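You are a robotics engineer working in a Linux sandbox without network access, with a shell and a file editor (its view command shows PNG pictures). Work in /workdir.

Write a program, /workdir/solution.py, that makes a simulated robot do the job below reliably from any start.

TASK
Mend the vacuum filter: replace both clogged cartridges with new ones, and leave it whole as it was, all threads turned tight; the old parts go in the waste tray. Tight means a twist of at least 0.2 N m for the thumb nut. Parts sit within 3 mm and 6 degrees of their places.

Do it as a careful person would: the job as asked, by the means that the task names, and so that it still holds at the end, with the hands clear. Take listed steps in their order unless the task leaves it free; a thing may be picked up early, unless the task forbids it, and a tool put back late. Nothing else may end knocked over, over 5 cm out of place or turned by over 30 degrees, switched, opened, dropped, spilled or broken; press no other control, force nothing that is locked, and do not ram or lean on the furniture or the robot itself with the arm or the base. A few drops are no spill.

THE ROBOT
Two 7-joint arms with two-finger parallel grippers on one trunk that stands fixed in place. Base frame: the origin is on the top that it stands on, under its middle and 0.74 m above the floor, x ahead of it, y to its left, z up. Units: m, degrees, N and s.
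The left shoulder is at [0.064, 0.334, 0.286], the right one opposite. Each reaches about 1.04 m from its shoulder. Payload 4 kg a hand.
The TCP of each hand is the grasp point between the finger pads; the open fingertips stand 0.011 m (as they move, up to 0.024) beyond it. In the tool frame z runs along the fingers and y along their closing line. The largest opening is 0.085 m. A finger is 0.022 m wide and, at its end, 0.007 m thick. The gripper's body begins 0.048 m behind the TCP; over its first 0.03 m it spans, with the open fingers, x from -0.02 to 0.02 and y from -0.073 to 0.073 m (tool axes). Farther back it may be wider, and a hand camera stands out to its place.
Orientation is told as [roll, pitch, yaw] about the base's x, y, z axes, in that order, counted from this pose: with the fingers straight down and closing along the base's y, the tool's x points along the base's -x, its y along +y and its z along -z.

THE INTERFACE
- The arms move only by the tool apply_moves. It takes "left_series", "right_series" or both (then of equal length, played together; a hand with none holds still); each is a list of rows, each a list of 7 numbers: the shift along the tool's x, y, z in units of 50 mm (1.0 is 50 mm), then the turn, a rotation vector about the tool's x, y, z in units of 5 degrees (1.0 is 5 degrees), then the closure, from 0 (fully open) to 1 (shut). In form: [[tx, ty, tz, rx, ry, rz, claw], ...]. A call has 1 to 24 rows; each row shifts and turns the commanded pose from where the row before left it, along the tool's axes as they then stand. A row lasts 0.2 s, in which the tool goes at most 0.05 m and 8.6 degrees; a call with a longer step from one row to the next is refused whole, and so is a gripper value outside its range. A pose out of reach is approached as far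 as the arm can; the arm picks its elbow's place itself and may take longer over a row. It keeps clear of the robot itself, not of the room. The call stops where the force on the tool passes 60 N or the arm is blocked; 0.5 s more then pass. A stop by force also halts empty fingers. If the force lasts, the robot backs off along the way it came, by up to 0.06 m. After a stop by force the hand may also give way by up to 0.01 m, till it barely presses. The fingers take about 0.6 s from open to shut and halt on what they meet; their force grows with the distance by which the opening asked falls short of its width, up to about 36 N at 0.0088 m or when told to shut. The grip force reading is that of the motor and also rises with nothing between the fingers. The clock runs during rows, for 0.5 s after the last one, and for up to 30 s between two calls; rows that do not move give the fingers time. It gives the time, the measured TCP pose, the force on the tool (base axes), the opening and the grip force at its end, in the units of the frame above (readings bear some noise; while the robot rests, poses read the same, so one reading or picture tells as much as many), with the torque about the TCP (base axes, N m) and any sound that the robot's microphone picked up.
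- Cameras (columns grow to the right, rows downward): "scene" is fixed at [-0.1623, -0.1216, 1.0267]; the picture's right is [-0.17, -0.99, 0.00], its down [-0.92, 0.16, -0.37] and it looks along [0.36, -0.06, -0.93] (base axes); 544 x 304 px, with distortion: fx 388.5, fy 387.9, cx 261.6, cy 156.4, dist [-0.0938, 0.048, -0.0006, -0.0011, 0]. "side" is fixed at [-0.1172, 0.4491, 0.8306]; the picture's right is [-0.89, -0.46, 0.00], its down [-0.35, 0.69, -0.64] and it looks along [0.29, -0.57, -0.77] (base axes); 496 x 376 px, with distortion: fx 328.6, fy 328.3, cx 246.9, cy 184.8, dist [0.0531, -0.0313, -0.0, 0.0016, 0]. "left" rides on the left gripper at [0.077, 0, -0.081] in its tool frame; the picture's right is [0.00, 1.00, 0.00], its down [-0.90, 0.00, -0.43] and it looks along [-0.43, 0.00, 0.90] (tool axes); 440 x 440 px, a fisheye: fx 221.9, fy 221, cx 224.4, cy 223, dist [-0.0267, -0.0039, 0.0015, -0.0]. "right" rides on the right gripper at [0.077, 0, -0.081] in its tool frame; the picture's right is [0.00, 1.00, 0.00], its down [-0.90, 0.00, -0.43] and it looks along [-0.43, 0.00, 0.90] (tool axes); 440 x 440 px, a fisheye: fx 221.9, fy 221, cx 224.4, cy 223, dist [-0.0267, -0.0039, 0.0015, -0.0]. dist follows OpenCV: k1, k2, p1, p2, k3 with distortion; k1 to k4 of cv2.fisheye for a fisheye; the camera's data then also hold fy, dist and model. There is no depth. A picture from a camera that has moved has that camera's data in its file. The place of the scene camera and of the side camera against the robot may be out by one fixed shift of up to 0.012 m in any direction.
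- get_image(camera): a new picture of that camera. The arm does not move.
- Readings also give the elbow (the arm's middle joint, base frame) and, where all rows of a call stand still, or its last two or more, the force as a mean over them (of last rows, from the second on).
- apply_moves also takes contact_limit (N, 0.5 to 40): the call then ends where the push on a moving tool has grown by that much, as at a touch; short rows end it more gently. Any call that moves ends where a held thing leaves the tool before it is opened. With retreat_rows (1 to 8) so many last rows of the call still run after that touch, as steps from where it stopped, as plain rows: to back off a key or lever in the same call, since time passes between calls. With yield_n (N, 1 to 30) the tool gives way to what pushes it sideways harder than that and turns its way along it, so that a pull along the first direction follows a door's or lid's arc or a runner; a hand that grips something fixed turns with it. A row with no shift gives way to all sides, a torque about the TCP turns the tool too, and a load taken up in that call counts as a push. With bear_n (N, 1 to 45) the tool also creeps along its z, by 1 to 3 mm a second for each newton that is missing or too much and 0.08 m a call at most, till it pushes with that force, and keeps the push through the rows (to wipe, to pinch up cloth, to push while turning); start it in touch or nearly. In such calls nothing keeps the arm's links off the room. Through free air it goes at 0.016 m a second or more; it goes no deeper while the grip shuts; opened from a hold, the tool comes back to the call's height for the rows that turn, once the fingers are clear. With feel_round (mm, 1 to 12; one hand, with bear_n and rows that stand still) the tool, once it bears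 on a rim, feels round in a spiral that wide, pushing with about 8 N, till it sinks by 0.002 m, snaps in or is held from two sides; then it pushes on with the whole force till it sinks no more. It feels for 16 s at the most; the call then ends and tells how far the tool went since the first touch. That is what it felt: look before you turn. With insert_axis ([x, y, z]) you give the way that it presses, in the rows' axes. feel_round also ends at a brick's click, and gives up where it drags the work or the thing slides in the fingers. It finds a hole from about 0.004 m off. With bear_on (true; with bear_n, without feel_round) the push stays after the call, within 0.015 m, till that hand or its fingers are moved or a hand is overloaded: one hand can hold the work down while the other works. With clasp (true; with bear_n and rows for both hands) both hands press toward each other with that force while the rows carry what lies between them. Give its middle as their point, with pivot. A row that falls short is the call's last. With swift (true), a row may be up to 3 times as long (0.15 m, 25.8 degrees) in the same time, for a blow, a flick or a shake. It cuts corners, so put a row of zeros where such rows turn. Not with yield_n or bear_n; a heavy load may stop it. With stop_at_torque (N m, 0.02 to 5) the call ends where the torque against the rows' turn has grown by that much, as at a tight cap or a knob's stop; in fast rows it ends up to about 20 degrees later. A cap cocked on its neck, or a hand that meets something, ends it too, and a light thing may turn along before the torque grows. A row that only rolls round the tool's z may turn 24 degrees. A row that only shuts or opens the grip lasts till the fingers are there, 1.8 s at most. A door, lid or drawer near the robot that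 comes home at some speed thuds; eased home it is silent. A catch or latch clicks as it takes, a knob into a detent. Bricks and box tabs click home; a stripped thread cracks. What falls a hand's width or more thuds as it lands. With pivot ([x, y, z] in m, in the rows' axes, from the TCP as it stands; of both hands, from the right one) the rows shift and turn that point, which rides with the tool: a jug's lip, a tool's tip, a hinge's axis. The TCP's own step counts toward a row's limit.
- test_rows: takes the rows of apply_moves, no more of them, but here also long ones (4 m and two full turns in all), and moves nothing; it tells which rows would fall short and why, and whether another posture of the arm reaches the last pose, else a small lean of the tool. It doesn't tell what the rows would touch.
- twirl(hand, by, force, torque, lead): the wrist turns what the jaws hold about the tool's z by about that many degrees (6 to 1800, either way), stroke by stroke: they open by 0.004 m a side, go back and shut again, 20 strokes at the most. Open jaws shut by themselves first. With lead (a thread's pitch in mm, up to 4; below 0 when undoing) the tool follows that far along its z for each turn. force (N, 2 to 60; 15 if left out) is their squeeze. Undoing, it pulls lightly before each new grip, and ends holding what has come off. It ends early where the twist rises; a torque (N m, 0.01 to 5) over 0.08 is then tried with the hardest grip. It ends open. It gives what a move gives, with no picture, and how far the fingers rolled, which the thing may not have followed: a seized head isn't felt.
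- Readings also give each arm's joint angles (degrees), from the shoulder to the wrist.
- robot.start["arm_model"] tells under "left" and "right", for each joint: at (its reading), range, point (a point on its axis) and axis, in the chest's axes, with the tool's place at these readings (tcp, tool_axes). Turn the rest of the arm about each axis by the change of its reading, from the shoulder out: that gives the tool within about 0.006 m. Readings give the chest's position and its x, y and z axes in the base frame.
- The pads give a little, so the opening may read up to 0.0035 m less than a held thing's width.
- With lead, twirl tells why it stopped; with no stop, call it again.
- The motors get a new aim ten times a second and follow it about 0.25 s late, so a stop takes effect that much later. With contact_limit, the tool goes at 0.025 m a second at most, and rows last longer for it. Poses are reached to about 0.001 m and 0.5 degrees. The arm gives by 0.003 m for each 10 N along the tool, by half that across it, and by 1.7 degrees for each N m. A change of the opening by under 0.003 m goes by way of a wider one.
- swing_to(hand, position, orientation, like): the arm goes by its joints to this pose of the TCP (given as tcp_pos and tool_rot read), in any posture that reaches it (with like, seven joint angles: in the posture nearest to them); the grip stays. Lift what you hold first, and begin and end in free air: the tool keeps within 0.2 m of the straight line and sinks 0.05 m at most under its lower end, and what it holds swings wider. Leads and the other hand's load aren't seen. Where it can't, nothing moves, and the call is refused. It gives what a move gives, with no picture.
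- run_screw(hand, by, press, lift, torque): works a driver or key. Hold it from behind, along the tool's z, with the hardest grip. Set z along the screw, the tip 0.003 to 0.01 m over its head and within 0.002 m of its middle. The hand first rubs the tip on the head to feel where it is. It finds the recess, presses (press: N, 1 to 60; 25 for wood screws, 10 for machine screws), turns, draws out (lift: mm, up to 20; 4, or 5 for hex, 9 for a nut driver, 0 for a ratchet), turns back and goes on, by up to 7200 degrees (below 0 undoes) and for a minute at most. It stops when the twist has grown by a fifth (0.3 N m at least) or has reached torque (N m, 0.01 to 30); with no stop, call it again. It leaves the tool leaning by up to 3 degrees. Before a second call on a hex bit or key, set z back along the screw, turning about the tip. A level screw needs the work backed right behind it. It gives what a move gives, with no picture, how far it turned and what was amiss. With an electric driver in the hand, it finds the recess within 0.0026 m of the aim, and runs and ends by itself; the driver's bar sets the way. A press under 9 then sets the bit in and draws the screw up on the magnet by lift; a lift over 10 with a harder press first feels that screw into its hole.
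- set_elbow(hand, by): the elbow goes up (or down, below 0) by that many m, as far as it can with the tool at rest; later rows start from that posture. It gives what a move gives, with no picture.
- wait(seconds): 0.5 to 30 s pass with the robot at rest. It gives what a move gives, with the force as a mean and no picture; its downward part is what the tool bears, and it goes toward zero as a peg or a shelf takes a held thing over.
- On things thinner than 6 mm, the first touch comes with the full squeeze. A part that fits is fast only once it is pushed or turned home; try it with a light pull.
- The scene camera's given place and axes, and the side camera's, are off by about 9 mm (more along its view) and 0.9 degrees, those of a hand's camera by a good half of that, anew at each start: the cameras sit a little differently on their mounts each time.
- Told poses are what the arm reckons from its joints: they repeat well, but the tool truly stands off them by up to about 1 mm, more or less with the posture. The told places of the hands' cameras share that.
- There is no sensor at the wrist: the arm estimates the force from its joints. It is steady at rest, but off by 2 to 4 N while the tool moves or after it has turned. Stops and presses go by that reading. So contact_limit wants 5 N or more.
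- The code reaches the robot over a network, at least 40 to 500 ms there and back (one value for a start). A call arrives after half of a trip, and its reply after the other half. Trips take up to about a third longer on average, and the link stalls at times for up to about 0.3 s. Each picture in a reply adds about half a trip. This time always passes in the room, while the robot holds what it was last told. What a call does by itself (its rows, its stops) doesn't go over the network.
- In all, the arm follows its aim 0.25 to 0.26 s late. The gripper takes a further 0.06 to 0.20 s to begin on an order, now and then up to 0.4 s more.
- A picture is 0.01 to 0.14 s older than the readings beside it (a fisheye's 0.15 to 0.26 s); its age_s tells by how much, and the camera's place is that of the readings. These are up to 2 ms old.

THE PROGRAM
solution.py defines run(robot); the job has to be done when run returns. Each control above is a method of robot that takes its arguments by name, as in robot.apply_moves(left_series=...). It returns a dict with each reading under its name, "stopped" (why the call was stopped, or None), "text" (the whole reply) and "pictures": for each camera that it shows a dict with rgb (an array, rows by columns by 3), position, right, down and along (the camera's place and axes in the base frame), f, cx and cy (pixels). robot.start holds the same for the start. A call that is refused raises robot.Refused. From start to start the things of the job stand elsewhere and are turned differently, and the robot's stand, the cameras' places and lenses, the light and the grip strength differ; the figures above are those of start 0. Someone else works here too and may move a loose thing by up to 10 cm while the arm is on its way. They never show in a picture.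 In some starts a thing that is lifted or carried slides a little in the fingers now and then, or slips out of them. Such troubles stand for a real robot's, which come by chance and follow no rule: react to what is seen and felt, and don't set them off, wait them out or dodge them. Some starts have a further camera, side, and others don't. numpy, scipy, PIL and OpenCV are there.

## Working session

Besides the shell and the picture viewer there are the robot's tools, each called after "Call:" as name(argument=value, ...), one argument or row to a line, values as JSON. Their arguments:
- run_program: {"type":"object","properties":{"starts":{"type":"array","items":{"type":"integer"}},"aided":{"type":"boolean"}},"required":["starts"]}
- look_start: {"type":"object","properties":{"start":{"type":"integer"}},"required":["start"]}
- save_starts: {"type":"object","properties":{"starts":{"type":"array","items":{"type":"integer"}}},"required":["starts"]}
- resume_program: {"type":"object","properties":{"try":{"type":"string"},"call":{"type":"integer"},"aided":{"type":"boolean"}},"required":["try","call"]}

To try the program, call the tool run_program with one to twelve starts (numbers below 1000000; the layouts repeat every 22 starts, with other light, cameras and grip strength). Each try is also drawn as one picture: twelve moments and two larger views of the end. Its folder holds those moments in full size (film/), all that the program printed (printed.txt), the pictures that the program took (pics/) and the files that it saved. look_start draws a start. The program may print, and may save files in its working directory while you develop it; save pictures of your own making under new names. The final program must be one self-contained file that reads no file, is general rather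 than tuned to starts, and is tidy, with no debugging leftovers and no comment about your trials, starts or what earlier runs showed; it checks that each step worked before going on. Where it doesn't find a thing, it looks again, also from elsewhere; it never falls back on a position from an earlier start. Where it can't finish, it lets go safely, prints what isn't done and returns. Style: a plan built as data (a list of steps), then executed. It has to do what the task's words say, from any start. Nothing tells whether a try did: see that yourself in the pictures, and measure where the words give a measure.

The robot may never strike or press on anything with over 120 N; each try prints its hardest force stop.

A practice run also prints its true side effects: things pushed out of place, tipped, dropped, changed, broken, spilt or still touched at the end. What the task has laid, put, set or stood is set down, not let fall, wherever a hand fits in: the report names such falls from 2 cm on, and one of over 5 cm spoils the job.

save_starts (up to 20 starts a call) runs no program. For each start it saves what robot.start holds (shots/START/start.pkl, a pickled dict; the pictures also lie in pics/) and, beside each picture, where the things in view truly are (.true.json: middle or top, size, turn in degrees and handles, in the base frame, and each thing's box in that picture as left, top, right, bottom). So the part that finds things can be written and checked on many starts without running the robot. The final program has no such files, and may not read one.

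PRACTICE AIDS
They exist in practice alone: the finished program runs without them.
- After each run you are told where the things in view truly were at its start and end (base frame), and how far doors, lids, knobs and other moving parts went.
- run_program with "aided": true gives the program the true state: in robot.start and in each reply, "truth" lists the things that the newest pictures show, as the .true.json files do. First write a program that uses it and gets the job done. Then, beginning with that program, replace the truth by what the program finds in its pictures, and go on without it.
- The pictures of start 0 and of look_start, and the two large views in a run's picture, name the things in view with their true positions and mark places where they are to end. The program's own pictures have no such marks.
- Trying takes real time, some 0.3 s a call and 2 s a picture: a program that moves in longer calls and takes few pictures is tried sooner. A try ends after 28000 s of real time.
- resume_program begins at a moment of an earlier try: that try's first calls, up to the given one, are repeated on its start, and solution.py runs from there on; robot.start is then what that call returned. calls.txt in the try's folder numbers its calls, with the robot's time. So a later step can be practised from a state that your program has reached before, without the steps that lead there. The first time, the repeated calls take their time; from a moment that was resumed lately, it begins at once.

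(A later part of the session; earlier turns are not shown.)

```bash
cd /workdir; wc -l src/*; cat src/p6_job.py
```

```text
  140 src/p0_head.py
   67 src/p1_parts.py
  216 src/p2_vision.py
  182 src/p3_reach.py
  142 src/p4_arm.py
  272 src/p5_bench.py
  627 src/p6_job.py
   53 src/p7_plan.py
 1699 total
# ---------------------------------------------------------------- the job

HEADINGS = np.arange(0.0, 360.0, 15.0)
LEANS, ASLANT, MOST_LEAN = range(-50, 61, 10), 50, 65
TRAVEL_HEIGHT, LOOKOUT_HEIGHT = 0.2, 0.34
HUBS = np.array([[0.22, 0.12, 0.26], [0.2, 0.0, 0.24], [0.2, -0.12, 0.24], [0.24, 0.2, 0.34], [0.22, 0.0, 0.36]])
LOOKOUTS = 10
SLIDE = 0.014
HEMMED_IN, EXTRA_LEG = 12, 60.0
NUT_HOLD, LIGHT_GRIP, STRAY = 0.028, 0.0225, 0.0035
STROKE, SHORT_STROKE, LAST_TURN, TUG = 170, 115, 1.1 * PITCH, 6.0
TIGHT, FIRM, AMPLE, LOBE = 0.25, 0.3, 0.9, 0.0011


class Job:
    """The actions of the plan. One arm works at a time; the other waits beside the bench."""

    def __init__(self, robot):
        readings = dict(robot.start)
        self.arms = [Arm(robot, side, readings) for side in ("right", "left")]
        self.bench = Bench(POST[:3] + [arm.linkage.column() for arm in self.arms])
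        self.survey, self.dead_ends, self.doubts = [], [], []

    # -- getting about

    def strain(self, arm, p, R, balls, but=None, margin=SELF_GAP):
        """How cramped tool poses are for an arm, while the other one waits."""
        other = self.arms[arm is self.arms[0]]
        waiting = other.linkage.solids(other.read("joint angles") if arm is self.arm else other.linkage.waiting_angles)
        strain = arm.linkage.strain(p, R, balls, self.bench.room() + self.bench.solids(but), POST + waiting, margin)
        for end in (end for whose, end in self.dead_ends if whose is arm):
            strain += BLOCKED * ((length(p - end.p) < 0.04) & (angle_between(R[..., 0], end.R[:, 0]) < 18))
        return strain

    def rise(self, height=TRAVEL_HEIGHT):
        if self.arm.pose.p[2] < height - 0.005:
            self.arm.line(self.arm.pose.at_height(height), 0.015 if self.arm.load else 0.03)

    def way(self, start, goal, roll):
        """Poses along the freest of several direct ways, or None if all are blocked."""
        arm = self.arm
        balls = hand_balls(WIDE_OPEN * (1 - arm.claw))
        if arm.load:
            balls = np.vstack([hand_balls(arm.load.span), arm.load.balls(arm.load.local)])
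        detours = itertools.product((0.26, 0.21, 0.31, 0.38), (0, 0.05, 0.12), (1, 0.4, 2.5))
        p, R = map(np.array, zip(*(arm.linkage.way(start, goal, roll, *detour) for detour in detours)))
        strain = self.strain(arm, p, R, balls, margin=0.0)
        best = np.argmin(strain.mean(1) + strain.max(1) + 3 * length(np.diff(p, axis=1)).sum(1))
        if strain[best].max() >= max(BLOCKED, 1.1 * strain[best, 0]):
            return None
        narrow = self.strain(arm, p[best], R[best], balls + [0, 0, 0, 0.035], margin=0.0) >= BLOCKED
        narrow = np.convolve(narrow, np.ones(4))[2:-2] > 0
        return stations(p[best], R[best], np.where(narrow, 0.06, 0.16), np.where(narrow, 25, 70))[1:]

    def route(self, goal):
        """Poses that lead to goal: directly, or else in the fewest legs by way of places high over
        its two ends and of hubs over the open bench. A goal with no route is shunned for a while."""
        arm, linkage = self.arm, self.arm.linkage
        vias = [goal, goal.at_height(LOOKOUT_HEIGHT), arm.pose.at_height(LOOKOUT_HEIGHT), linkage.waiting_pose]
        vias[3:3] = [Pose(hub, tool_axes(bearing(hub - linkage.foot) + twist))
                     for twist in (0, 90, -90) for hub in HUBS * [1, np.sign(linkage.foot[1]), 1]]
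        reached = [(arm.pose, arm.read("joint angles")[6], [])]
        for start, roll, poses in reached:
            for via in list(vias):
                leg = self.way(start, via, roll)
                if leg and via is goal:
                    return poses + leg
                if leg:
                    vias.remove(via)
                    reached.append((via, linkage.angles(via)[6], poses + leg))
        self.dead_ends = self.dead_ends[-5:] + [(arm, goal)]
        raise Mishap(f"the {arm.side} hand has no free way")

    def travel(self, goal):
        """Lift the hand clear and bring it to goal."""
        arm = self.arm
        self.rise()
        for pose in self.route(goal):
            arm.swing(pose)
        if length(arm.pose.p - goal.p) > 0.006 or angle_between(arm.pose.R.T, goal.R.T).max() > 3:
            raise Mishap(f"the {arm.side} hand fell short of its goal")

    def use(self, arm):
        """Give the work to an arm, once the other has gone to wait beside the bench."""
        if arm is not self.arm:
            self.travel(self.arm.linkage.waiting_pose)
            self.arm = arm

    def draw_in(self):
        for arm in self.arms:
            self.arm, foot = arm, arm.linkage.foot
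            self.rise(0.38)
            arm.line(Pose(foot + 0.24 * unit((arm.pose.p - foot) * [1, 1, 0]) + 0.38 * Z, arm.pose.R))
        self.use(self.arms[0])

    # -- looking

    def look(self):
        """Take a picture; check in it that a held yoke has not slid, and that nothing has been moved."""
        view, load = self.arm.snap(), self.arm.load
        if load and load.kind is YOKE:
            found = self.bench.in_hand(view, load)
            load.slid |= found.match < FAIR_MATCH or length(found.pose.p - load.pose.p) > 0.0025
            if not load.slid:
                load.put(found.pose, self.arm)
        if load:
            view = view.without([solid.points() for solid in load.solids()])
        moved = self.bench.notice(view) if view.calibrated else []
        if moved:
            raise Mishap(f"{' and '.join(moved)} has been moved")
        return view

    def look_over(self, cells, doubt, used):
        """Look from the unused lookout that shows most of the doubtful cells of the bench."""
        radius, around, twist = corners((0.26, 0.33, 0.4, 0.48), range(-120, 121, 15), range(-150, 151, 30)).T
        R, choices = tool_axes(around + twist), []
        for arm in [self.arm] if self.arm.load else self.arms:
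            p = arm.linkage.foot + radius[:, None] * tool_axes(around)[..., 0] + LOOKOUT_HEIGHT * Z
            gain = in_sight(p, R, cells, [other.linkage.foot for other in self.arms]) @ doubt
            gain *= (1.0 if arm is self.arm else 0.6) / (1 + self.strain(arm, p, R, hand_balls(WIDE_OPEN))) ** 2
            for view in used:
                gain[(length(p - view.tool.p) < 0.06) & (angle_between(R[..., 0], view.tool.R[:, 0]) < 40)] = 0
            choices.append((gain.max(), arm, Pose(p[gain.argmax()], R[gain.argmax()])))
        _, arm, lookout = max(choices, key=lambda choice: choice[0])
        self.use(arm)
        self.travel(lookout)
        if arm.claw and not arm.load:
            arm.open_to(WIDE_OPEN)
        return self.look()

    def find(self, name):
        """Search for a thing from one lookout after another. One that has gone missing is sought
        in ever wider circles, and after a while also as if it had fallen over."""
        bench, thing = self.bench, self.bench.things[name]
        cells, new = grid(*AREA, 0.04), thing.local is None
        near, spread = (0.2 * X, 0.5) if new else (thing.middle * [1, 1, 0], 0.1)
        doubt = np.exp(-length(cells - near) / spread) * (gap(bench.solids() + bench.stand + bench.room()[1:2], cells[:, None], 0) > 0.01)
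        views = self.survey if new else []
        for n in range(len(views) + LOOKOUTS):
            if n == len(views):
                views.append(self.look_over(cells, doubt, views))
            thing.fallen |= n > 2 and not new and bool(thing.slot)
            if any(bench.detect(view, thing, np.inf if new else 0.12 + 0.05 * n) for view in ([views[n]] if new else views[::-1])):
                if new and thing is bench.leaflet:
                    bench.place_wall()
                return
            view = bench.bare(views[n], thing)
            doubt[view.shows(view.project(cells)) & (length(cells - view.eye) < SIGHT)] *= 0.2
        thing.misses = []
        raise Mishap(f"{name} is nowhere to be seen")

    def find_lost(self):
        """Find what has gone missing. A part that fell from right over its slot is first felt for there."""
        bench = self.bench
        for thing in bench.things.values():
            if not (thing.lost and thing.local):
                continue
            if thing.fallen and not thing.misses and length((bench.places(thing, bench.manifold).spots[0] - thing.middle)[:2]) < 0.01:
                bench.seat(thing, STUD_TOP if thing.kind is NUT else None)
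            else:
                self.find(thing.name)

    def calibrate(self, side):
        """Learn how a hand's camera sits, from three views round the filter."""
        arm, manifold, views = self.arms[side == "left"], self.bench.manifold, []
        self.use(arm)
        centre, shifts = manifold.pose.p, grid((-0.1, 0.1), (-0.1, 0.1), 0.02)
        for twist, height in ((100, 0.2), (0, 0.26), (-100, 0.2)):
            R = tool_axes(np.full(len(shifts), bearing(centre - arm.linkage.foot) + twist * arm.linkage.roll_sign))
            p = centre - 0.03 * R[..., 0] + height * Z + shifts
            best = np.argmin(self.strain(arm, p, R, hand_balls(WIDE_OPEN)) + 10 * length(shifts))
            self.travel(Pose(p[best], R[best]))
            views.append(arm.snap())
        model = self.bench.model(manifold, manifold.pose)
        pose = fit(views, model, manifold.pose, SLIDE_AND_TURN, (16, 12, 8, 5, 3, 2, 2), fit_mount=True).pose
        checks = [fit([view], model, pose, SLIDE_AND_TURN, (3, 2)) for view in views]
        if any(check.match < 0.45 or length(check.pose.p - pose.p) > 0.002 for check in checks):
            manifold.lost = True
            raise Mishap("the views of the filter do not agree")
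        arm.mount = views[0].mount
        manifold.put(pose)
        self.survey = [View(view.picture, view.tool, WIDE_OPEN, arm.mount) if view.picture["side"] == side else view
                       for view in self.survey]
        self.bench.place_wall([view for view in self.survey if view.calibrated] + views)

    # -- choosing how to hold and where to set down

    def grasps(self, thing, lean):
        """Tool poses that hold a thing."""
        headings = bearing(thing.axis) + 90 * (thing.span != thing.width) + np.array([0, 180])
        if thing.round and not thing.lying:
            headings = HEADINGS
        return thing.middle + thing.grasp_offsets(headings, lean, thing.lying, thing.span), tool_axes(headings, lean)

    def setting(self, arm, thing, grip, places, like):
        """The cost and the tool pose, turned much like the axes like, to set a thing that is held at grip
        down on one of the places. If the hand holds it by its ends or can't lean far enough to set it upright,
        it is left tipped by a quarter turn or two, so that it can be taken up aslant from there."""
        bench, mounting, endwise = self.bench, places.bearer is self.bench.manifold, round(grip.R[1, 2])
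        lean = min((np.degrees(np.arctan2(twin.R[0, 2], -twin.R[2, 2])) for twin in thing.twins(grip)), key=abs)
        if endwise:
            lean = heading_and_lean(like)[1] + np.copysign(90, heading_and_lean(like)[1])
        if mounting and abs(lean) > 5:
            return np.inf, None
        quarters, side = np.ceil((abs(lean) - MOST_LEAN) / 90), np.sign(lean)
        headings = heading_and_lean(like)[0] + HEADINGS
        if mounting and not thing.round:
            headings = np.array([bench.manifold.pose.yaw - bearing(tool_axes(0, lean) @ grip.R[:, 0])])
        spot, heading = np.indices((len(places.spots), len(headings))).reshape(2, -1)
        R = tool_axes(headings, lean - 90 * quarters * side)[heading]
        middles = places.spots[spot] + (thing.width if quarters == 1 else thing.height) / 2 * Z
        p = middles - R @ grip(thing.height / 2 * Z)
        cost = places.cost[spot] + angle_between(R[..., 1], like[:, 1]) / 300 + BLOCKED * (arm.linkage.posture(p, R)[2] < 2)
        if mounting and thing.kind is NUT:
            cost += self.turning_cost(arm, thing, headings)[heading]
        if not mounting:
            balls = thing.balls(grip)
            centres = carried(p, R, balls)
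            room = gap(bench.solids(thing) + bench.stand, centres, balls[:, 3])
            cost += 2 * np.maximum(1 - room / 0.05, 0) ** 2 + BLOCKED * (room < 0.008)
            if not places.bearer:
                cost += BLOCKED * (bench.top().distance(centres).max(-1) > 0)
        total, balls = np.full(len(cost), np.inf), hand_balls(thing.gape)
        for few in np.array_split(np.argsort(cost), 1 + len(cost) // 400):
            if cost[few[0]] >= min(total.min(), BLOCKED):
                break
            total[few] = cost[few] + self.column_strain(arm, p[few], R[few], balls, thing)
            if quarters:
                facing = headings[heading[few]] + 90 * (1 + side - side * endwise)
                offsets, axes = thing.grasp_offsets(facing, ASLANT, quarters == 1, thing.width), tool_axes(facing, ASLANT)
                strains = [self.column_strain(taker, middles[few] + offsets, axes, balls, thing) for taker in self.arms]
                total[few] += np.min(strains, 0, initial=EXTRA_LEG / 2)
        return total.min() + EXTRA_LEG * quarters, Pose(p[total.argmin()], R[total.argmin()])

    def stopovers(self, thing, places):
        """Spots on the bench, the better the more easily a hand can bring a thing on from there to the places."""
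        free = self.bench.places(thing, None)
        if not places.bearer:
            return free
        hold, balls = max(thing.height / 2 + 0.017, 0.028) * Z, hand_balls(thing.gape)
        p, costs = free.spots + hold, []
        for arm in self.arms:
            onward, lean = min(
                (self.setting(arm, thing, Pose(hold, tool_axes(heading, lean)).inverse(), places, arm.pose.R)[0] + abs(lean) / 20, lean)
                for lean in LEANS for heading in ([0] if thing.round else [0, 180]))
            costs += [onward + self.column_strain(arm, p, tool_axes(np.full(len(p), heading), lean), balls, thing)
                      for heading in HEADINGS[::3]]
        return free._replace(cost=free.cost + np.min(costs, 0, initial=EXTRA_LEG))

    def column_strain(self, arm, p, R, balls, but=None):
        """The worst strain on the way straight down to each pose."""
        return np.max([self.strain(arm, p + share * (TRAVEL_HEIGHT - p[:, 2:]) * Z, R, balls, but) for share in (0, 0.4, 1)], 0)

    def room_to_turn(self, arm, nut, headings):
        """How far a hand can turn on a nut's stud from each heading: clockwise, and counter-clockwise."""
        p = self.bench.manifold.pose([nut.slot.x, 0, nut.slot.home + NUT_HOLD])
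        ahead, twists, balls = bearing(p - arm.linkage.foot), np.arange(-160, 161, 10), hand_balls(nut.gape)
        strain = self.column_strain(arm, np.tile(p, (len(twists), 1)), tool_axes(ahead + twists), balls, nut)
< truncated lines 270-336 >
...uld get at {thing.name}")
        self.reach(thing, *choice)
        thing.settled = False
        if self.screwed(thing):
            self.unscrew(thing)
        self.arm.take_up(thing)
        self.rise()

    def make_way(self, thing):
        """Make room at a thing that is hemmed in: move a loose part that stands by it, or draw it out."""
        thing.berth = HEMMED_IN
        thing.span, thing.gape = thing.pinches()[0]
        near = [(other.solids()[0].distance(thing.middle), other.name) for other in self.bench.others()
                if other.slot and not other.on and other.berth < HEMMED_IN]
        if near and min(near)[0] < 0.1:
            self.bench.things[min(near)[1]].settled = False
            self.move(min(near)[1], "bench")
        elif thing.on is not self.bench.manifold:
            self.draw_out(thing)

    def draws(self, thing):
        """Ways to draw a thing along with the shut fingertips on top of it, as (cost, arm, start, shift);
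        the cost is mostly that of taking hold of it afterwards."""
        pose, bearer, solids = thing.pose, thing.on, self.bench.solids(thing) + self.bench.stand
        R = tool_axes(HEADINGS[:, None], np.array([0, -20, 20, -40, 40])).reshape(-1, 3, 3)
        top = thing.middle + (thing.width if thing.lying else thing.height) / 2 * Z
        p = top - tip_reach(0.0) * R[..., 2] + 0.011 * np.sign(R[:, 2:, 0]) * R[..., 0]
        for shift in np.vstack([ring(0.035, 0, count=12), ring(0.07, 0, count=12)]):
            if gap(solids, thing.middle + np.outer([0.5, 1], shift), thing.width / 2) < 0 or self.bench.top().distance(top + shift) > 0.05:
                continue
            thing.put(pose.shifted(shift))
            afterwards = self.holds(thing)[0][0]
            thing.put(pose, bearer)
            for arm in self.arms:
                cost = sum(self.column_strain(arm, p + share * shift, R, hand_balls(0.0), thing) for share in (0, 0.5, 1))
                best = np.argmin(cost + 10 * R[:, 2, 2])
                if cost[best] < BLOCKED:
                    yield afterwards + cost[best], arm, Pose(p[best], R[best]), shift

    def draw_out(self, thing):
        """Draw a thing to where a hand gets at it more easily; it then has to be found again."""
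        draws = sorted(self.draws(thing), key=lambda draw: draw[0])
        for _, arm, start, shift in draws[:1]:
            self.use(arm)
            self.travel(start.at_height(TRAVEL_HEIGHT))
            arm.open_to(0.0)
            if arm.feel_down(start.p[2] - 0.01, 0.004):
                arm.line(arm.pose.shifted(shift), 0.003, bear_n=4)
        thing.lose(missed=not draws)

    def set_down(self, thing, bearer, goal):
        """Stand the held thing on the bench or in the tray, and see that it stands."""
        arm = self.arm
        view = self.look()
        if bearer:
            self.bench.sight(view, bearer)
        arm.line(goal.shifted(0.07 * Z), 0.02)
        touched = arm.feel_down(goal.p[2] + 0.01, 0.005) or arm.feel_down(goal.p[2] - 0.03, 0.0015)
        if not touched or arm.pose.p[2] - goal.p[2] > SLIDE * (1 + thing.slid):
            thing.slid = True
            raise Mishap(f"{thing.name} did not come to rest at the height of its place")
        pose = min(thing.twins(thing.pose), key=lambda twin: twin.tilt)
        level = Rotation.align_vectors([Z], [pose.R[:, 2]])[0].as_matrix() if pose.tilt < 45 else np.eye(3)
        arm.let_go().put(Pose(pose.p + (goal.p - arm.pose.p) * Z, level @ pose.R), bearer)
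        arm.open_to(thing.gape)
        self.rise(thing.levels()[1] + 0.07)
        thing.fallen, thing.slid = thing.slid, False
        self.bench.sight(arm.snap(), thing)
        thing.settled = thing.pose.tilt < 20
        thing.fallen = not thing.settled
        thing.halts = [] if thing.settled else thing.halts + [thing.middle]

    def hold_over_slot(self, thing, clearance):
        """Bring the held part over its place on the manifold; tell the tool's pose when it is home."""
        arm, manifold, slot = self.arm, self.bench.manifold, thing.slot
        R = tool_axes(arm.pose.yaw + (0 if thing.round else manifold.pose.yaw - thing.pose.yaw))
        home = Pose(manifold.pose([slot.x, 0, slot.home]) - R @ thing.local.p, R)
        arm.settle(home.shifted((slot.entry - slot.home + clearance) * Z))
        return home

    def line_up(self, thing):
        """Take the manifold's place anew from high up and from close by, and hold the part over it."""
        for clearance in (0.02, 0.009):
            self.bench.sight(self.look(), self.bench.manifold)
            if thing.slid:
                raise Mishap(f"{thing.name} slid in the fingers")
            home = self.hold_over_slot(thing, clearance)
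        return home

    def mount(self, thing):
        """Put the held part on its place on the manifold, and feel that it is home."""
        arm, home = self.arm, self.line_up(thing)
        if not arm.feel_down(home.p[2] + 0.012, 0.003) and thing.kind is BOWL:
            arm.settle(home.shifted(0.012 * Z))
        touched = arm.feel_down(home.p[2] - SLIDE, 0.001)
        if touched and abs(arm.pose.p[2] - home.p[2]) > 0.0025:
            arm.feel_round()
        if not touched or arm.pose.p[2] - home.p[2] > 0.8 * SLIDE:
            thing.slid = True
            raise Mishap(f"{thing.name} did not go home")
        self.bench.seat(arm.let_go())
        arm.open_to(thing.gape)
        self.check_seat(thing)

    def check_seat(self, thing):
        """Touch the top of a fitted part with the shut fingertips: it has to be at its proper height."""
        arm, level = self.arm, thing.levels()[1] + tip_reach(0.0)
        arm.line(arm.pose.at_height(level + 0.016))
        arm.open_to(0.0)
        touched = arm.feel_down(level - 0.007, 0.0015)
        excess = arm.pose.p[2] - level
        self.rise()
        if not touched or excess < -0.005:
            thing.lose()
            raise Mishap(f"{thing.name} has not stayed on the filter")
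        if excess > 0.0025:
            thing.local, thing.slid = thing.local.shifted(excess * Z), True
            raise Mishap(f"{thing.name} stands {1000 * excess:.0f} mm too high")
        thing.settled = True

    def move(self, name, where):
        """Bring a part to the manifold, the tray or a free spot on the bench, in as many legs as it takes."""
        thing, bearer = self.bench.things[name], self.bench.things.get(where)
        if self.arm.load not in (None, thing):
            self.move(self.arm.load.name, "bench")
        for _ in range(5):
            if thing.on is bearer and thing.settled:
                return
            if self.arm.load is not thing:
                self.take(thing, bearer)
            places = self.bench.places(thing, bearer)
            cost, goal = self.setting(self.arm, thing, thing.local, places, self.arm.pose.R)
            if cost >= BLOCKED or (thing.slid and bearer is self.bench.manifold):
                places = self.stopovers(thing, places)
                cost, goal = self.setting(self.arm, thing, thing.local, places, self.arm.pose.R)
            if cost >= BLOCKED:
                raise Mishap(f"there is no room to set {name} down")
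            self.travel(goal.at_height(TRAVEL_HEIGHT))
            if places.bearer is not self.bench.manifold:
                self.set_down(thing, places.bearer, goal)
            elif thing.kind is NUT:
                self.screw_on(thing)
            else:
                self.mount(thing)
        raise Mishap(f"{name} does not get to the {where}")

    # -- turning nuts

    def wind_back(self, nut, by):
        """Roll the hand back about a nut's stud; tell how much of a turn by that angle then has room."""
        arm, aside = self.arm, np.array([0, -25, 25])
        room = max((self.room_to_turn(arm, nut, arm.pose.yaw + aside) + [-aside, aside]).T, key=sum)
        if room.sum() < 30:
            raise Mishap(f"there is no room to turn {nut.name}")
        arm.roll(-room[1] if by > 0 else room[0])
        if not arm.load:
            arm.settle(Pose(nut.pose(NUT_HOLD * Z), tool_axes(arm.pose.yaw)))
        return float(np.clip(by, -room.sum(), room.sum()))

    def note_stroke(self, nut, by):
        """Note how far down its stud a stroke has brought a nut."""
        self.bench.seat(nut, np.clip(nut.local.p[2] - by / 360 * PITCH, nut.slot.home, STUD_TOP))

    def note_stray(self, nut, share):
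        """Note that the filter has followed the hand by a share of the way from a nut's stud; tell that way's length."""
        manifold, stray = self.bench.manifold, (self.arm.pose.p - nut.pose.p) * [1, 1, 0]
        manifold.put(manifold.pose.shifted(share * stray))
        return length(stray)

    def twirl(self, nut, by, **settings):
        """One stroke that feels the thread; tell whether the nut has come off or bears. The hand gives way
        meanwhile, with the filter or along the nut; if it has strayed, it is set on anew by sight."""
        arm = self.arm
        rolled, stopped = arm.twirl(by, **settings)
        self.note_stroke(nut, rolled)
        if "nothing" in stopped:
            nut.lose()
            raise Mishap(f"the fingers did not find {nut.name}")
        off = "come off" in stopped
        if self.note_stray(nut, 0.5) > STRAY and not off:
            self.reach(nut, arm, Pose(nut.pose(NUT_HOLD * Z), tool_axes(arm.pose.yaw)))
        return off if by < 0 else bool(stopped)

    def spin(self, nut, distance):
        """Run a free nut down its stud by a distance, or up, with a grip that would slip rather than force."""
        arm, left = self.arm, distance / PITCH * 360
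        while abs(left) > 60:
            by = self.wind_back(nut, left)
            arm.open_to(LIGHT_GRIP)
            if arm.read("opening") < LIGHT_GRIP + 0.0012:
                raise Mishap(f"the fingers did not find {nut.name}")
            arm.roll(by, PITCH)
            arm.open_to(nut.width + 0.014)
            self.note_stroke(nut, by)
            left -= by

    def tug(self, nut):
        """Pull lightly at a nut; tell whether it comes off, with none of the filter's weight on it."""
        arm = self.arm
        arm.open_to(LIGHT_GRIP)
        start, unladen = arm.pose, arm.weigh()
        for height in (0.005, 0.01):
            arm.line(start.shifted(height * Z), 0.002)
            if arm.weigh() - unladen > TUG:
                arm.line(start, 0.001)
                arm.open_to(nut.width + 0.014)
                return False
        return True

    def unscrew(self, nut):
        """Turn a nut off its stud. After a short stroke the twirl does not try by itself whether it is off."""
        for _ in range(16):
            by = self.wind_back(nut, -STROKE)
            if self.twirl(nut, by, force=30) or (-by < SHORT_STROKE and nut.local.p[2] >= STUD_TOP and self.tug(nut)):
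                return nut.put(nut.pose.at_height(self.arm.pose.p[2] - NUT_HOLD))
            self.spin(nut, min(nut.local.p[2] + LAST_TURN - STUD_TOP, 0))
        raise Mishap(f"{nut.name} does not come off")

    def screw_on(self, nut):
        """Set the held nut on its stud, and turn it most of the way down."""
        arm, by = self.arm, self.wind_back(nut, STROKE)
        rest = self.line_up(nut).p[2] + STUD_TOP - nut.slot.home
        if not arm.feel_down(rest - SLIDE, 0.001):
            nut.slid = True
            raise Mishap(f"{nut.name} missed its stud")
        nut.put(nut.pose.at_height(STUD_TOP), arm)
        found = self.bench.in_hand(arm.snap(), nut)
        if found.match > FAIR_MATCH and length(found.pose.p - nut.pose.p) > 0.0025:
            nut.put(found.pose, arm)
            arm.line(arm.pose.shifted(0.004 * Z))
            self.hold_over_slot(nut, 0.004)
            arm.feel_down(arm.pose.p[2] - 0.01, 0.001)
        arm.feel_round()
        self.bench.seat(arm.let_go(), STUD_TOP)
        self.note_stray(nut, 1)
        self.twirl(nut, by, force=20, torque=FIRM)
        self.spin(nut, nut.local.p[2] - LAST_TURN - nut.slot.home)
        nut.settled = True

    def wrench(self, nut):
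        """Turn a nut on with the hardest grip, till it stands still and the fingers ride over its lobes;
        tell the twist that this takes, or 0 if it keeps turning. The hand presses down meanwhile,
        so that the filter does not turn along."""
        arm, notches = self.arm, int(self.wind_back(nut, STROKE) // NOTCH)
        torques, openings, twist, firm = [arm.notch() for _ in range(3)], [], 0.0, False
        arm.open_to(0.0)
        arm.line(arm.pose.shifted(-0.003 * Z))
        while len(torques) < notches and not (firm and twist > FIRM):
            torques.append(arm.notch())
            openings.append(arm.read("opening"))
            means = np.convolve(torques, np.ones(3) / 3, "valid")
            twist = max(twist, means[-1] - means.min())
            firm |= openings[-1] - min(openings) > LOBE or twist > AMPLE
        arm.line(arm.pose.shifted(0.003 * Z))
        arm.open_to(nut.gape)
        return twist * firm

    def tighten(self, name):
        """Turn a nut down till it bears, then on till its twist is measured to be enough."""
        nut = self.bench.things[name]
        self.move(name, "manifold")
        cost, arm, grasp = self.holds(nut)[0]
        if cost >= BLOCKED:
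            raise Mishap(f"no hand can get at {name}")
        self.reach(nut, arm, grasp)
        for _ in range(3):
            if not any(self.twirl(nut, self.wind_back(nut, STROKE), force=20, torque=FIRM) for _ in range(16)):
                self.bench.seat(nut, STUD_TOP)
                nut.settled = False
                raise Mishap(f"{name} has not caught its thread")
            twist = self.wrench(nut)
            if twist >= TIGHT:
                return print(f"{name} is tight: {twist:.2f} N m")
        self.doubts.append(f"{name} is not known to be tight")

    # -- ending

    def inspect(self):
        """From above, with the hand clear: the yoke and the nuts are on their places."""
        bench = self.bench
        self.rise(0.26)
        self.arm.open_to(WIDE_OPEN)
        view = self.look_over(bench.manifold.pose(corners((-0.15, 0, 0.15), (-0.08, 0.08), [0])), np.ones(6), [])
        bench.sight(view, bench.manifold)
        for thing in bench.others():
            if thing.kind is NUT or thing.kind is YOKE:
                found = bench.measure(view, thing)
                if found.seen > 0.5 and length(found.pose.p - thing.pose.p) > 0.003:
                    raise Mishap(f"{thing.name} is off its place")

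    def give_up(self):
        """Set down what is held, and lift the hand clear."""
        for _ in range(3):
            try:
                if self.arm.load:
                    self.move(self.arm.load.name, "bench")
                self.arm.open_to(self.arm.read("opening") + 0.01)
                return self.rise(0.26)
            except Mishap as mishap:
                print(f"letting go: {mishap}")
```

```bash
cd /workdir; cat src/p7_plan.py; cat src/p4_arm.py
```

```text
# ---------------------------------------------------------------- the plan

TRIES = 12

PLAN = [
    ("draw the hands in", Job.draw_in),
    ("find the filter", Job.find, "manifold"),
    ("find the leaflet", Job.find, "leaflet"),
    ("check the right hand's camera", Job.calibrate, "right"),
    ("find a new cartridge", Job.find, "new cartridge 1"),
    ("find the other new cartridge", Job.find, "new cartridge 2"),
    ("find the waste tray", Job.find, "tray"),
    ("check the left hand's camera", Job.calibrate, "left"),
    ("unscrew the first thumb nut", Job.move, "nut 1", "bench"),
    ("unscrew the second thumb nut", Job.move, "nut 2", "bench"),
    ("lift off the yoke", Job.move, "yoke", "bench"),
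    ("lift off the first bowl", Job.move, "bowl 1", "bench"),
    ("lift off the second bowl", Job.move, "bowl 2", "bench"),
    ("put the first clogged cartridge in the tray", Job.move, "old cartridge 1", "tray"),
    ("put the second clogged cartridge in the tray", Job.move, "old cartridge 2", "tray"),
    ("fit the first new cartridge", Job.move, "new cartridge 1", "manifold"),
    ("fit the second new cartridge", Job.move, "new cartridge 2", "manifold"),
    ("put the first bowl back", Job.move, "bowl 1", "manifold"),
    ("put the second bowl back", Job.move, "bowl 2", "manifold"),
    ("put the yoke back", Job.move, "yoke", "manifold"),
    ("screw the first thumb nut on", Job.move, "nut 1", "manifold"),
    ("screw the second thumb nut on", Job.move, "nut 2", "manifold"),
    ("tighten the second thumb nut", Job.tighten, "nut 2"),
    ("tighten the first thumb nut", Job.tighten, "nut 1"),
    ("look the filter over", Job.inspect),
]


def attempt(job, title, action, *arguments):
    """Do one step, going on from where things stand after each mishap; tell whether it got done."""
    for _ in range(TRIES):
        try:
            job.find_lost()
            action(job, *arguments)
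            return True
        except Mishap as mishap:
            print(f"{title}: {mishap}")
    return False


def run(robot):
    job = Job(robot)
    for n, step in enumerate(PLAN):
        if not attempt(job, *step):
            job.give_up()
            print("Not done: " + "; ".join(title for title, *_ in PLAN[n:]))
            return
    print("Not done: " + "; ".join(job.doubts) if job.doubts else "The filter is mended.")
# ---------------------------------------------------------------- the arms

WIDE_OPEN = 0.085
GRIP_SLACK = 0.006
TOUCH = 6.0
NOTCH = 5


class Mishap(Exception):
    """Something went otherwise than meant; the step may be tried again from where things stand."""


class Refusal(Mishap):
    """The robot refused a call, and nothing moved."""


class Arm:
    """One arm's controls. load is the thing in its fingers."""

    def __init__(self, robot, side, readings):
        self.robot, self.side, self.readings = robot, side, readings
        self.linkage = Linkage(robot.start["arm_model"][side], np.array(robot.start["chest position"]))
        self.claw, self.mount, self.load = 0.0, None, None

    def read(self, name):
        return np.array(self.readings[f"{self.side}_{name}"])

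    @property
    def pose(self):
        return Pose(self.read("tcp_pos"), Rotation.from_euler("xyz", self.read("tool_rot"), degrees=True).as_matrix() @ FINGERS_DOWN)

    def call(self, control, **arguments):
        try:
            reply = getattr(self.robot, control)(**arguments)
        except self.robot.Refused as refusal:
            raise Refusal(f"{control} was refused: {refusal}") from refusal
        self.readings.update(reply)
        if self.load and self.read("opening") < self.load.span - GRIP_SLACK:
            thing = self.let_go()
            thing.lose(missed=False)
            raise Mishap(f"{thing.name} slipped out of the fingers")
        return reply

    def play(self, rows, **limits):
        """Run the rows; tell whether one of the limits ended them."""
        for first in range(0, len(rows), 24):
            stopped = self.call("apply_moves", **{f"{self.side}_series": rows[first:first + 24]}, **limits)["stopped"]
            if stopped and not limits:
                raise Mishap(f"the {self.side} arm was stopped: {stopped}")
            if stopped:
                return True
        return False

    def still(self, count=1):
        return [[0.0] * 6 + [self.claw]] * count

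    def line(self, goal, stride=0.03, **limits):
        here = self.pose
        return self.play(rows_along(np.array([here.p, goal.p]), np.array([here.R, goal.R]), self.claw, stride), **limits)

    def swing(self, goal):
        """Go to a near pose by the joints, which keeps the elbow up; or straight, if that is refused."""
        orientation = Rotation.from_matrix(goal.R @ FINGERS_DOWN).as_euler("xyz", degrees=True)
        try:
            stopped = self.call("swing_to", hand=self.side, position=goal.p.tolist(), orientation=orientation.tolist(),
                                like=self.linkage.angles(goal).tolist())["stopped"]
        except Refusal:
            stopped = self.line(goal)
        if stopped:
            raise Mishap(f"the {self.side} arm was stopped: {stopped}")

    def roll(self, by, lead=0.0):
        """Turn the hand clockwise about its own axis, and follow a thread of that lead."""
        count = int(np.ceil(abs(by) / 22))
        self.play([[0, 0, by / count / 360 * lead / 0.05, 0, 0, by / count / 5, self.claw] for _ in range(count)])

    def settle(self, goal):
        """Go straight to goal, then halve what error is left: the joints overshoot in tiny steps."""
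        if length(goal.p - self.pose.p) > 0.0015 or angle_between(goal.R.T, self.pose.R.T).max() > 1:
            self.line(goal, 0.012 if self.load else 0.03)
        for _ in range(3):
            here = self.pose
            error = np.r_[goal.p - here.p, Rotation.from_matrix(goal.R @ here.R.T).as_rotvec(degrees=True)]
            if length(error[:3]) > 0.0005 or length(error[3:]) > 0.4:
                self.line(here.nudged(error / 2))

    def feel_down(self, height, stride):
        """Go straight down to a height; tell whether something is in the way. The force reading is
        rough, so a touch counts only when it is felt twice at one place."""
        touch = None
        for _ in range(8):
            if not self.line(self.pose.at_height(height), stride, contact_limit=TOUCH):
                return False
            if touch is not None and abs(self.pose.p[2] - touch) < 0.0006:
                break
            touch = self.pose.p[2]
        return True

    def feel_round(self):
        """Let the held part find its seat, from where it touches."""
        self.play(self.still(5), bear_n=8, feel_round=4)

    def open_to(self, opening):
        self.claw = float(np.clip(1 - opening / WIDE_OPEN, 0, 1))
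        self.play(self.still(2))

    def take_up(self, thing):
        """Shut the fingers on a thing, which they centre between them."""
        self.open_to(0.0)
        if abs(self.read("opening") - thing.span) > GRIP_SLACK:
            self.open_to(thing.gape)
            thing.lose()
            raise Mishap(f"the fingers did not find {thing.name}")
        thing.put(thing.pose, self)
        thing.local.p[1] -= thing.local(thing.height / 2 * Z)[1]
        self.load, thing.fallen, thing.berth, thing.misses = thing, False, 0, []

    def let_go(self, bearer=None):
        thing, self.load = self.load, None
        thing.put(thing.pose, bearer)
        return thing

    def twirl(self, by, **settings):
        """Turn a nut; tell how far the fingers rolled, and why they stopped if they did."""
        reply = self.call("twirl", hand=self.side, by=by, lead=float(np.sign(by)) * 1000 * PITCH, **settings)
        self.claw = float(1 - self.read("opening") / WIDE_OPEN)
        return reply["fingers rolled"], reply["stopped"] or ""

    def notch(self):
        """Turn the hand a little clockwise; tell the torque against that."""
        self.roll(NOTCH)
        return self.call("wait", seconds=0.5)[f"{self.side}_ft_torque"][2]

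    def weigh(self):
        return -self.call("wait", seconds=1.0)[f"{self.side}_force"][2]

    def snap(self):
        self.call("wait", seconds=0.5)
        picture = self.call("get_image", camera=self.side)["pictures"][self.side]
        return View(dict(picture, side=self.side), self.pose, self.read("opening"), self.mount)
```

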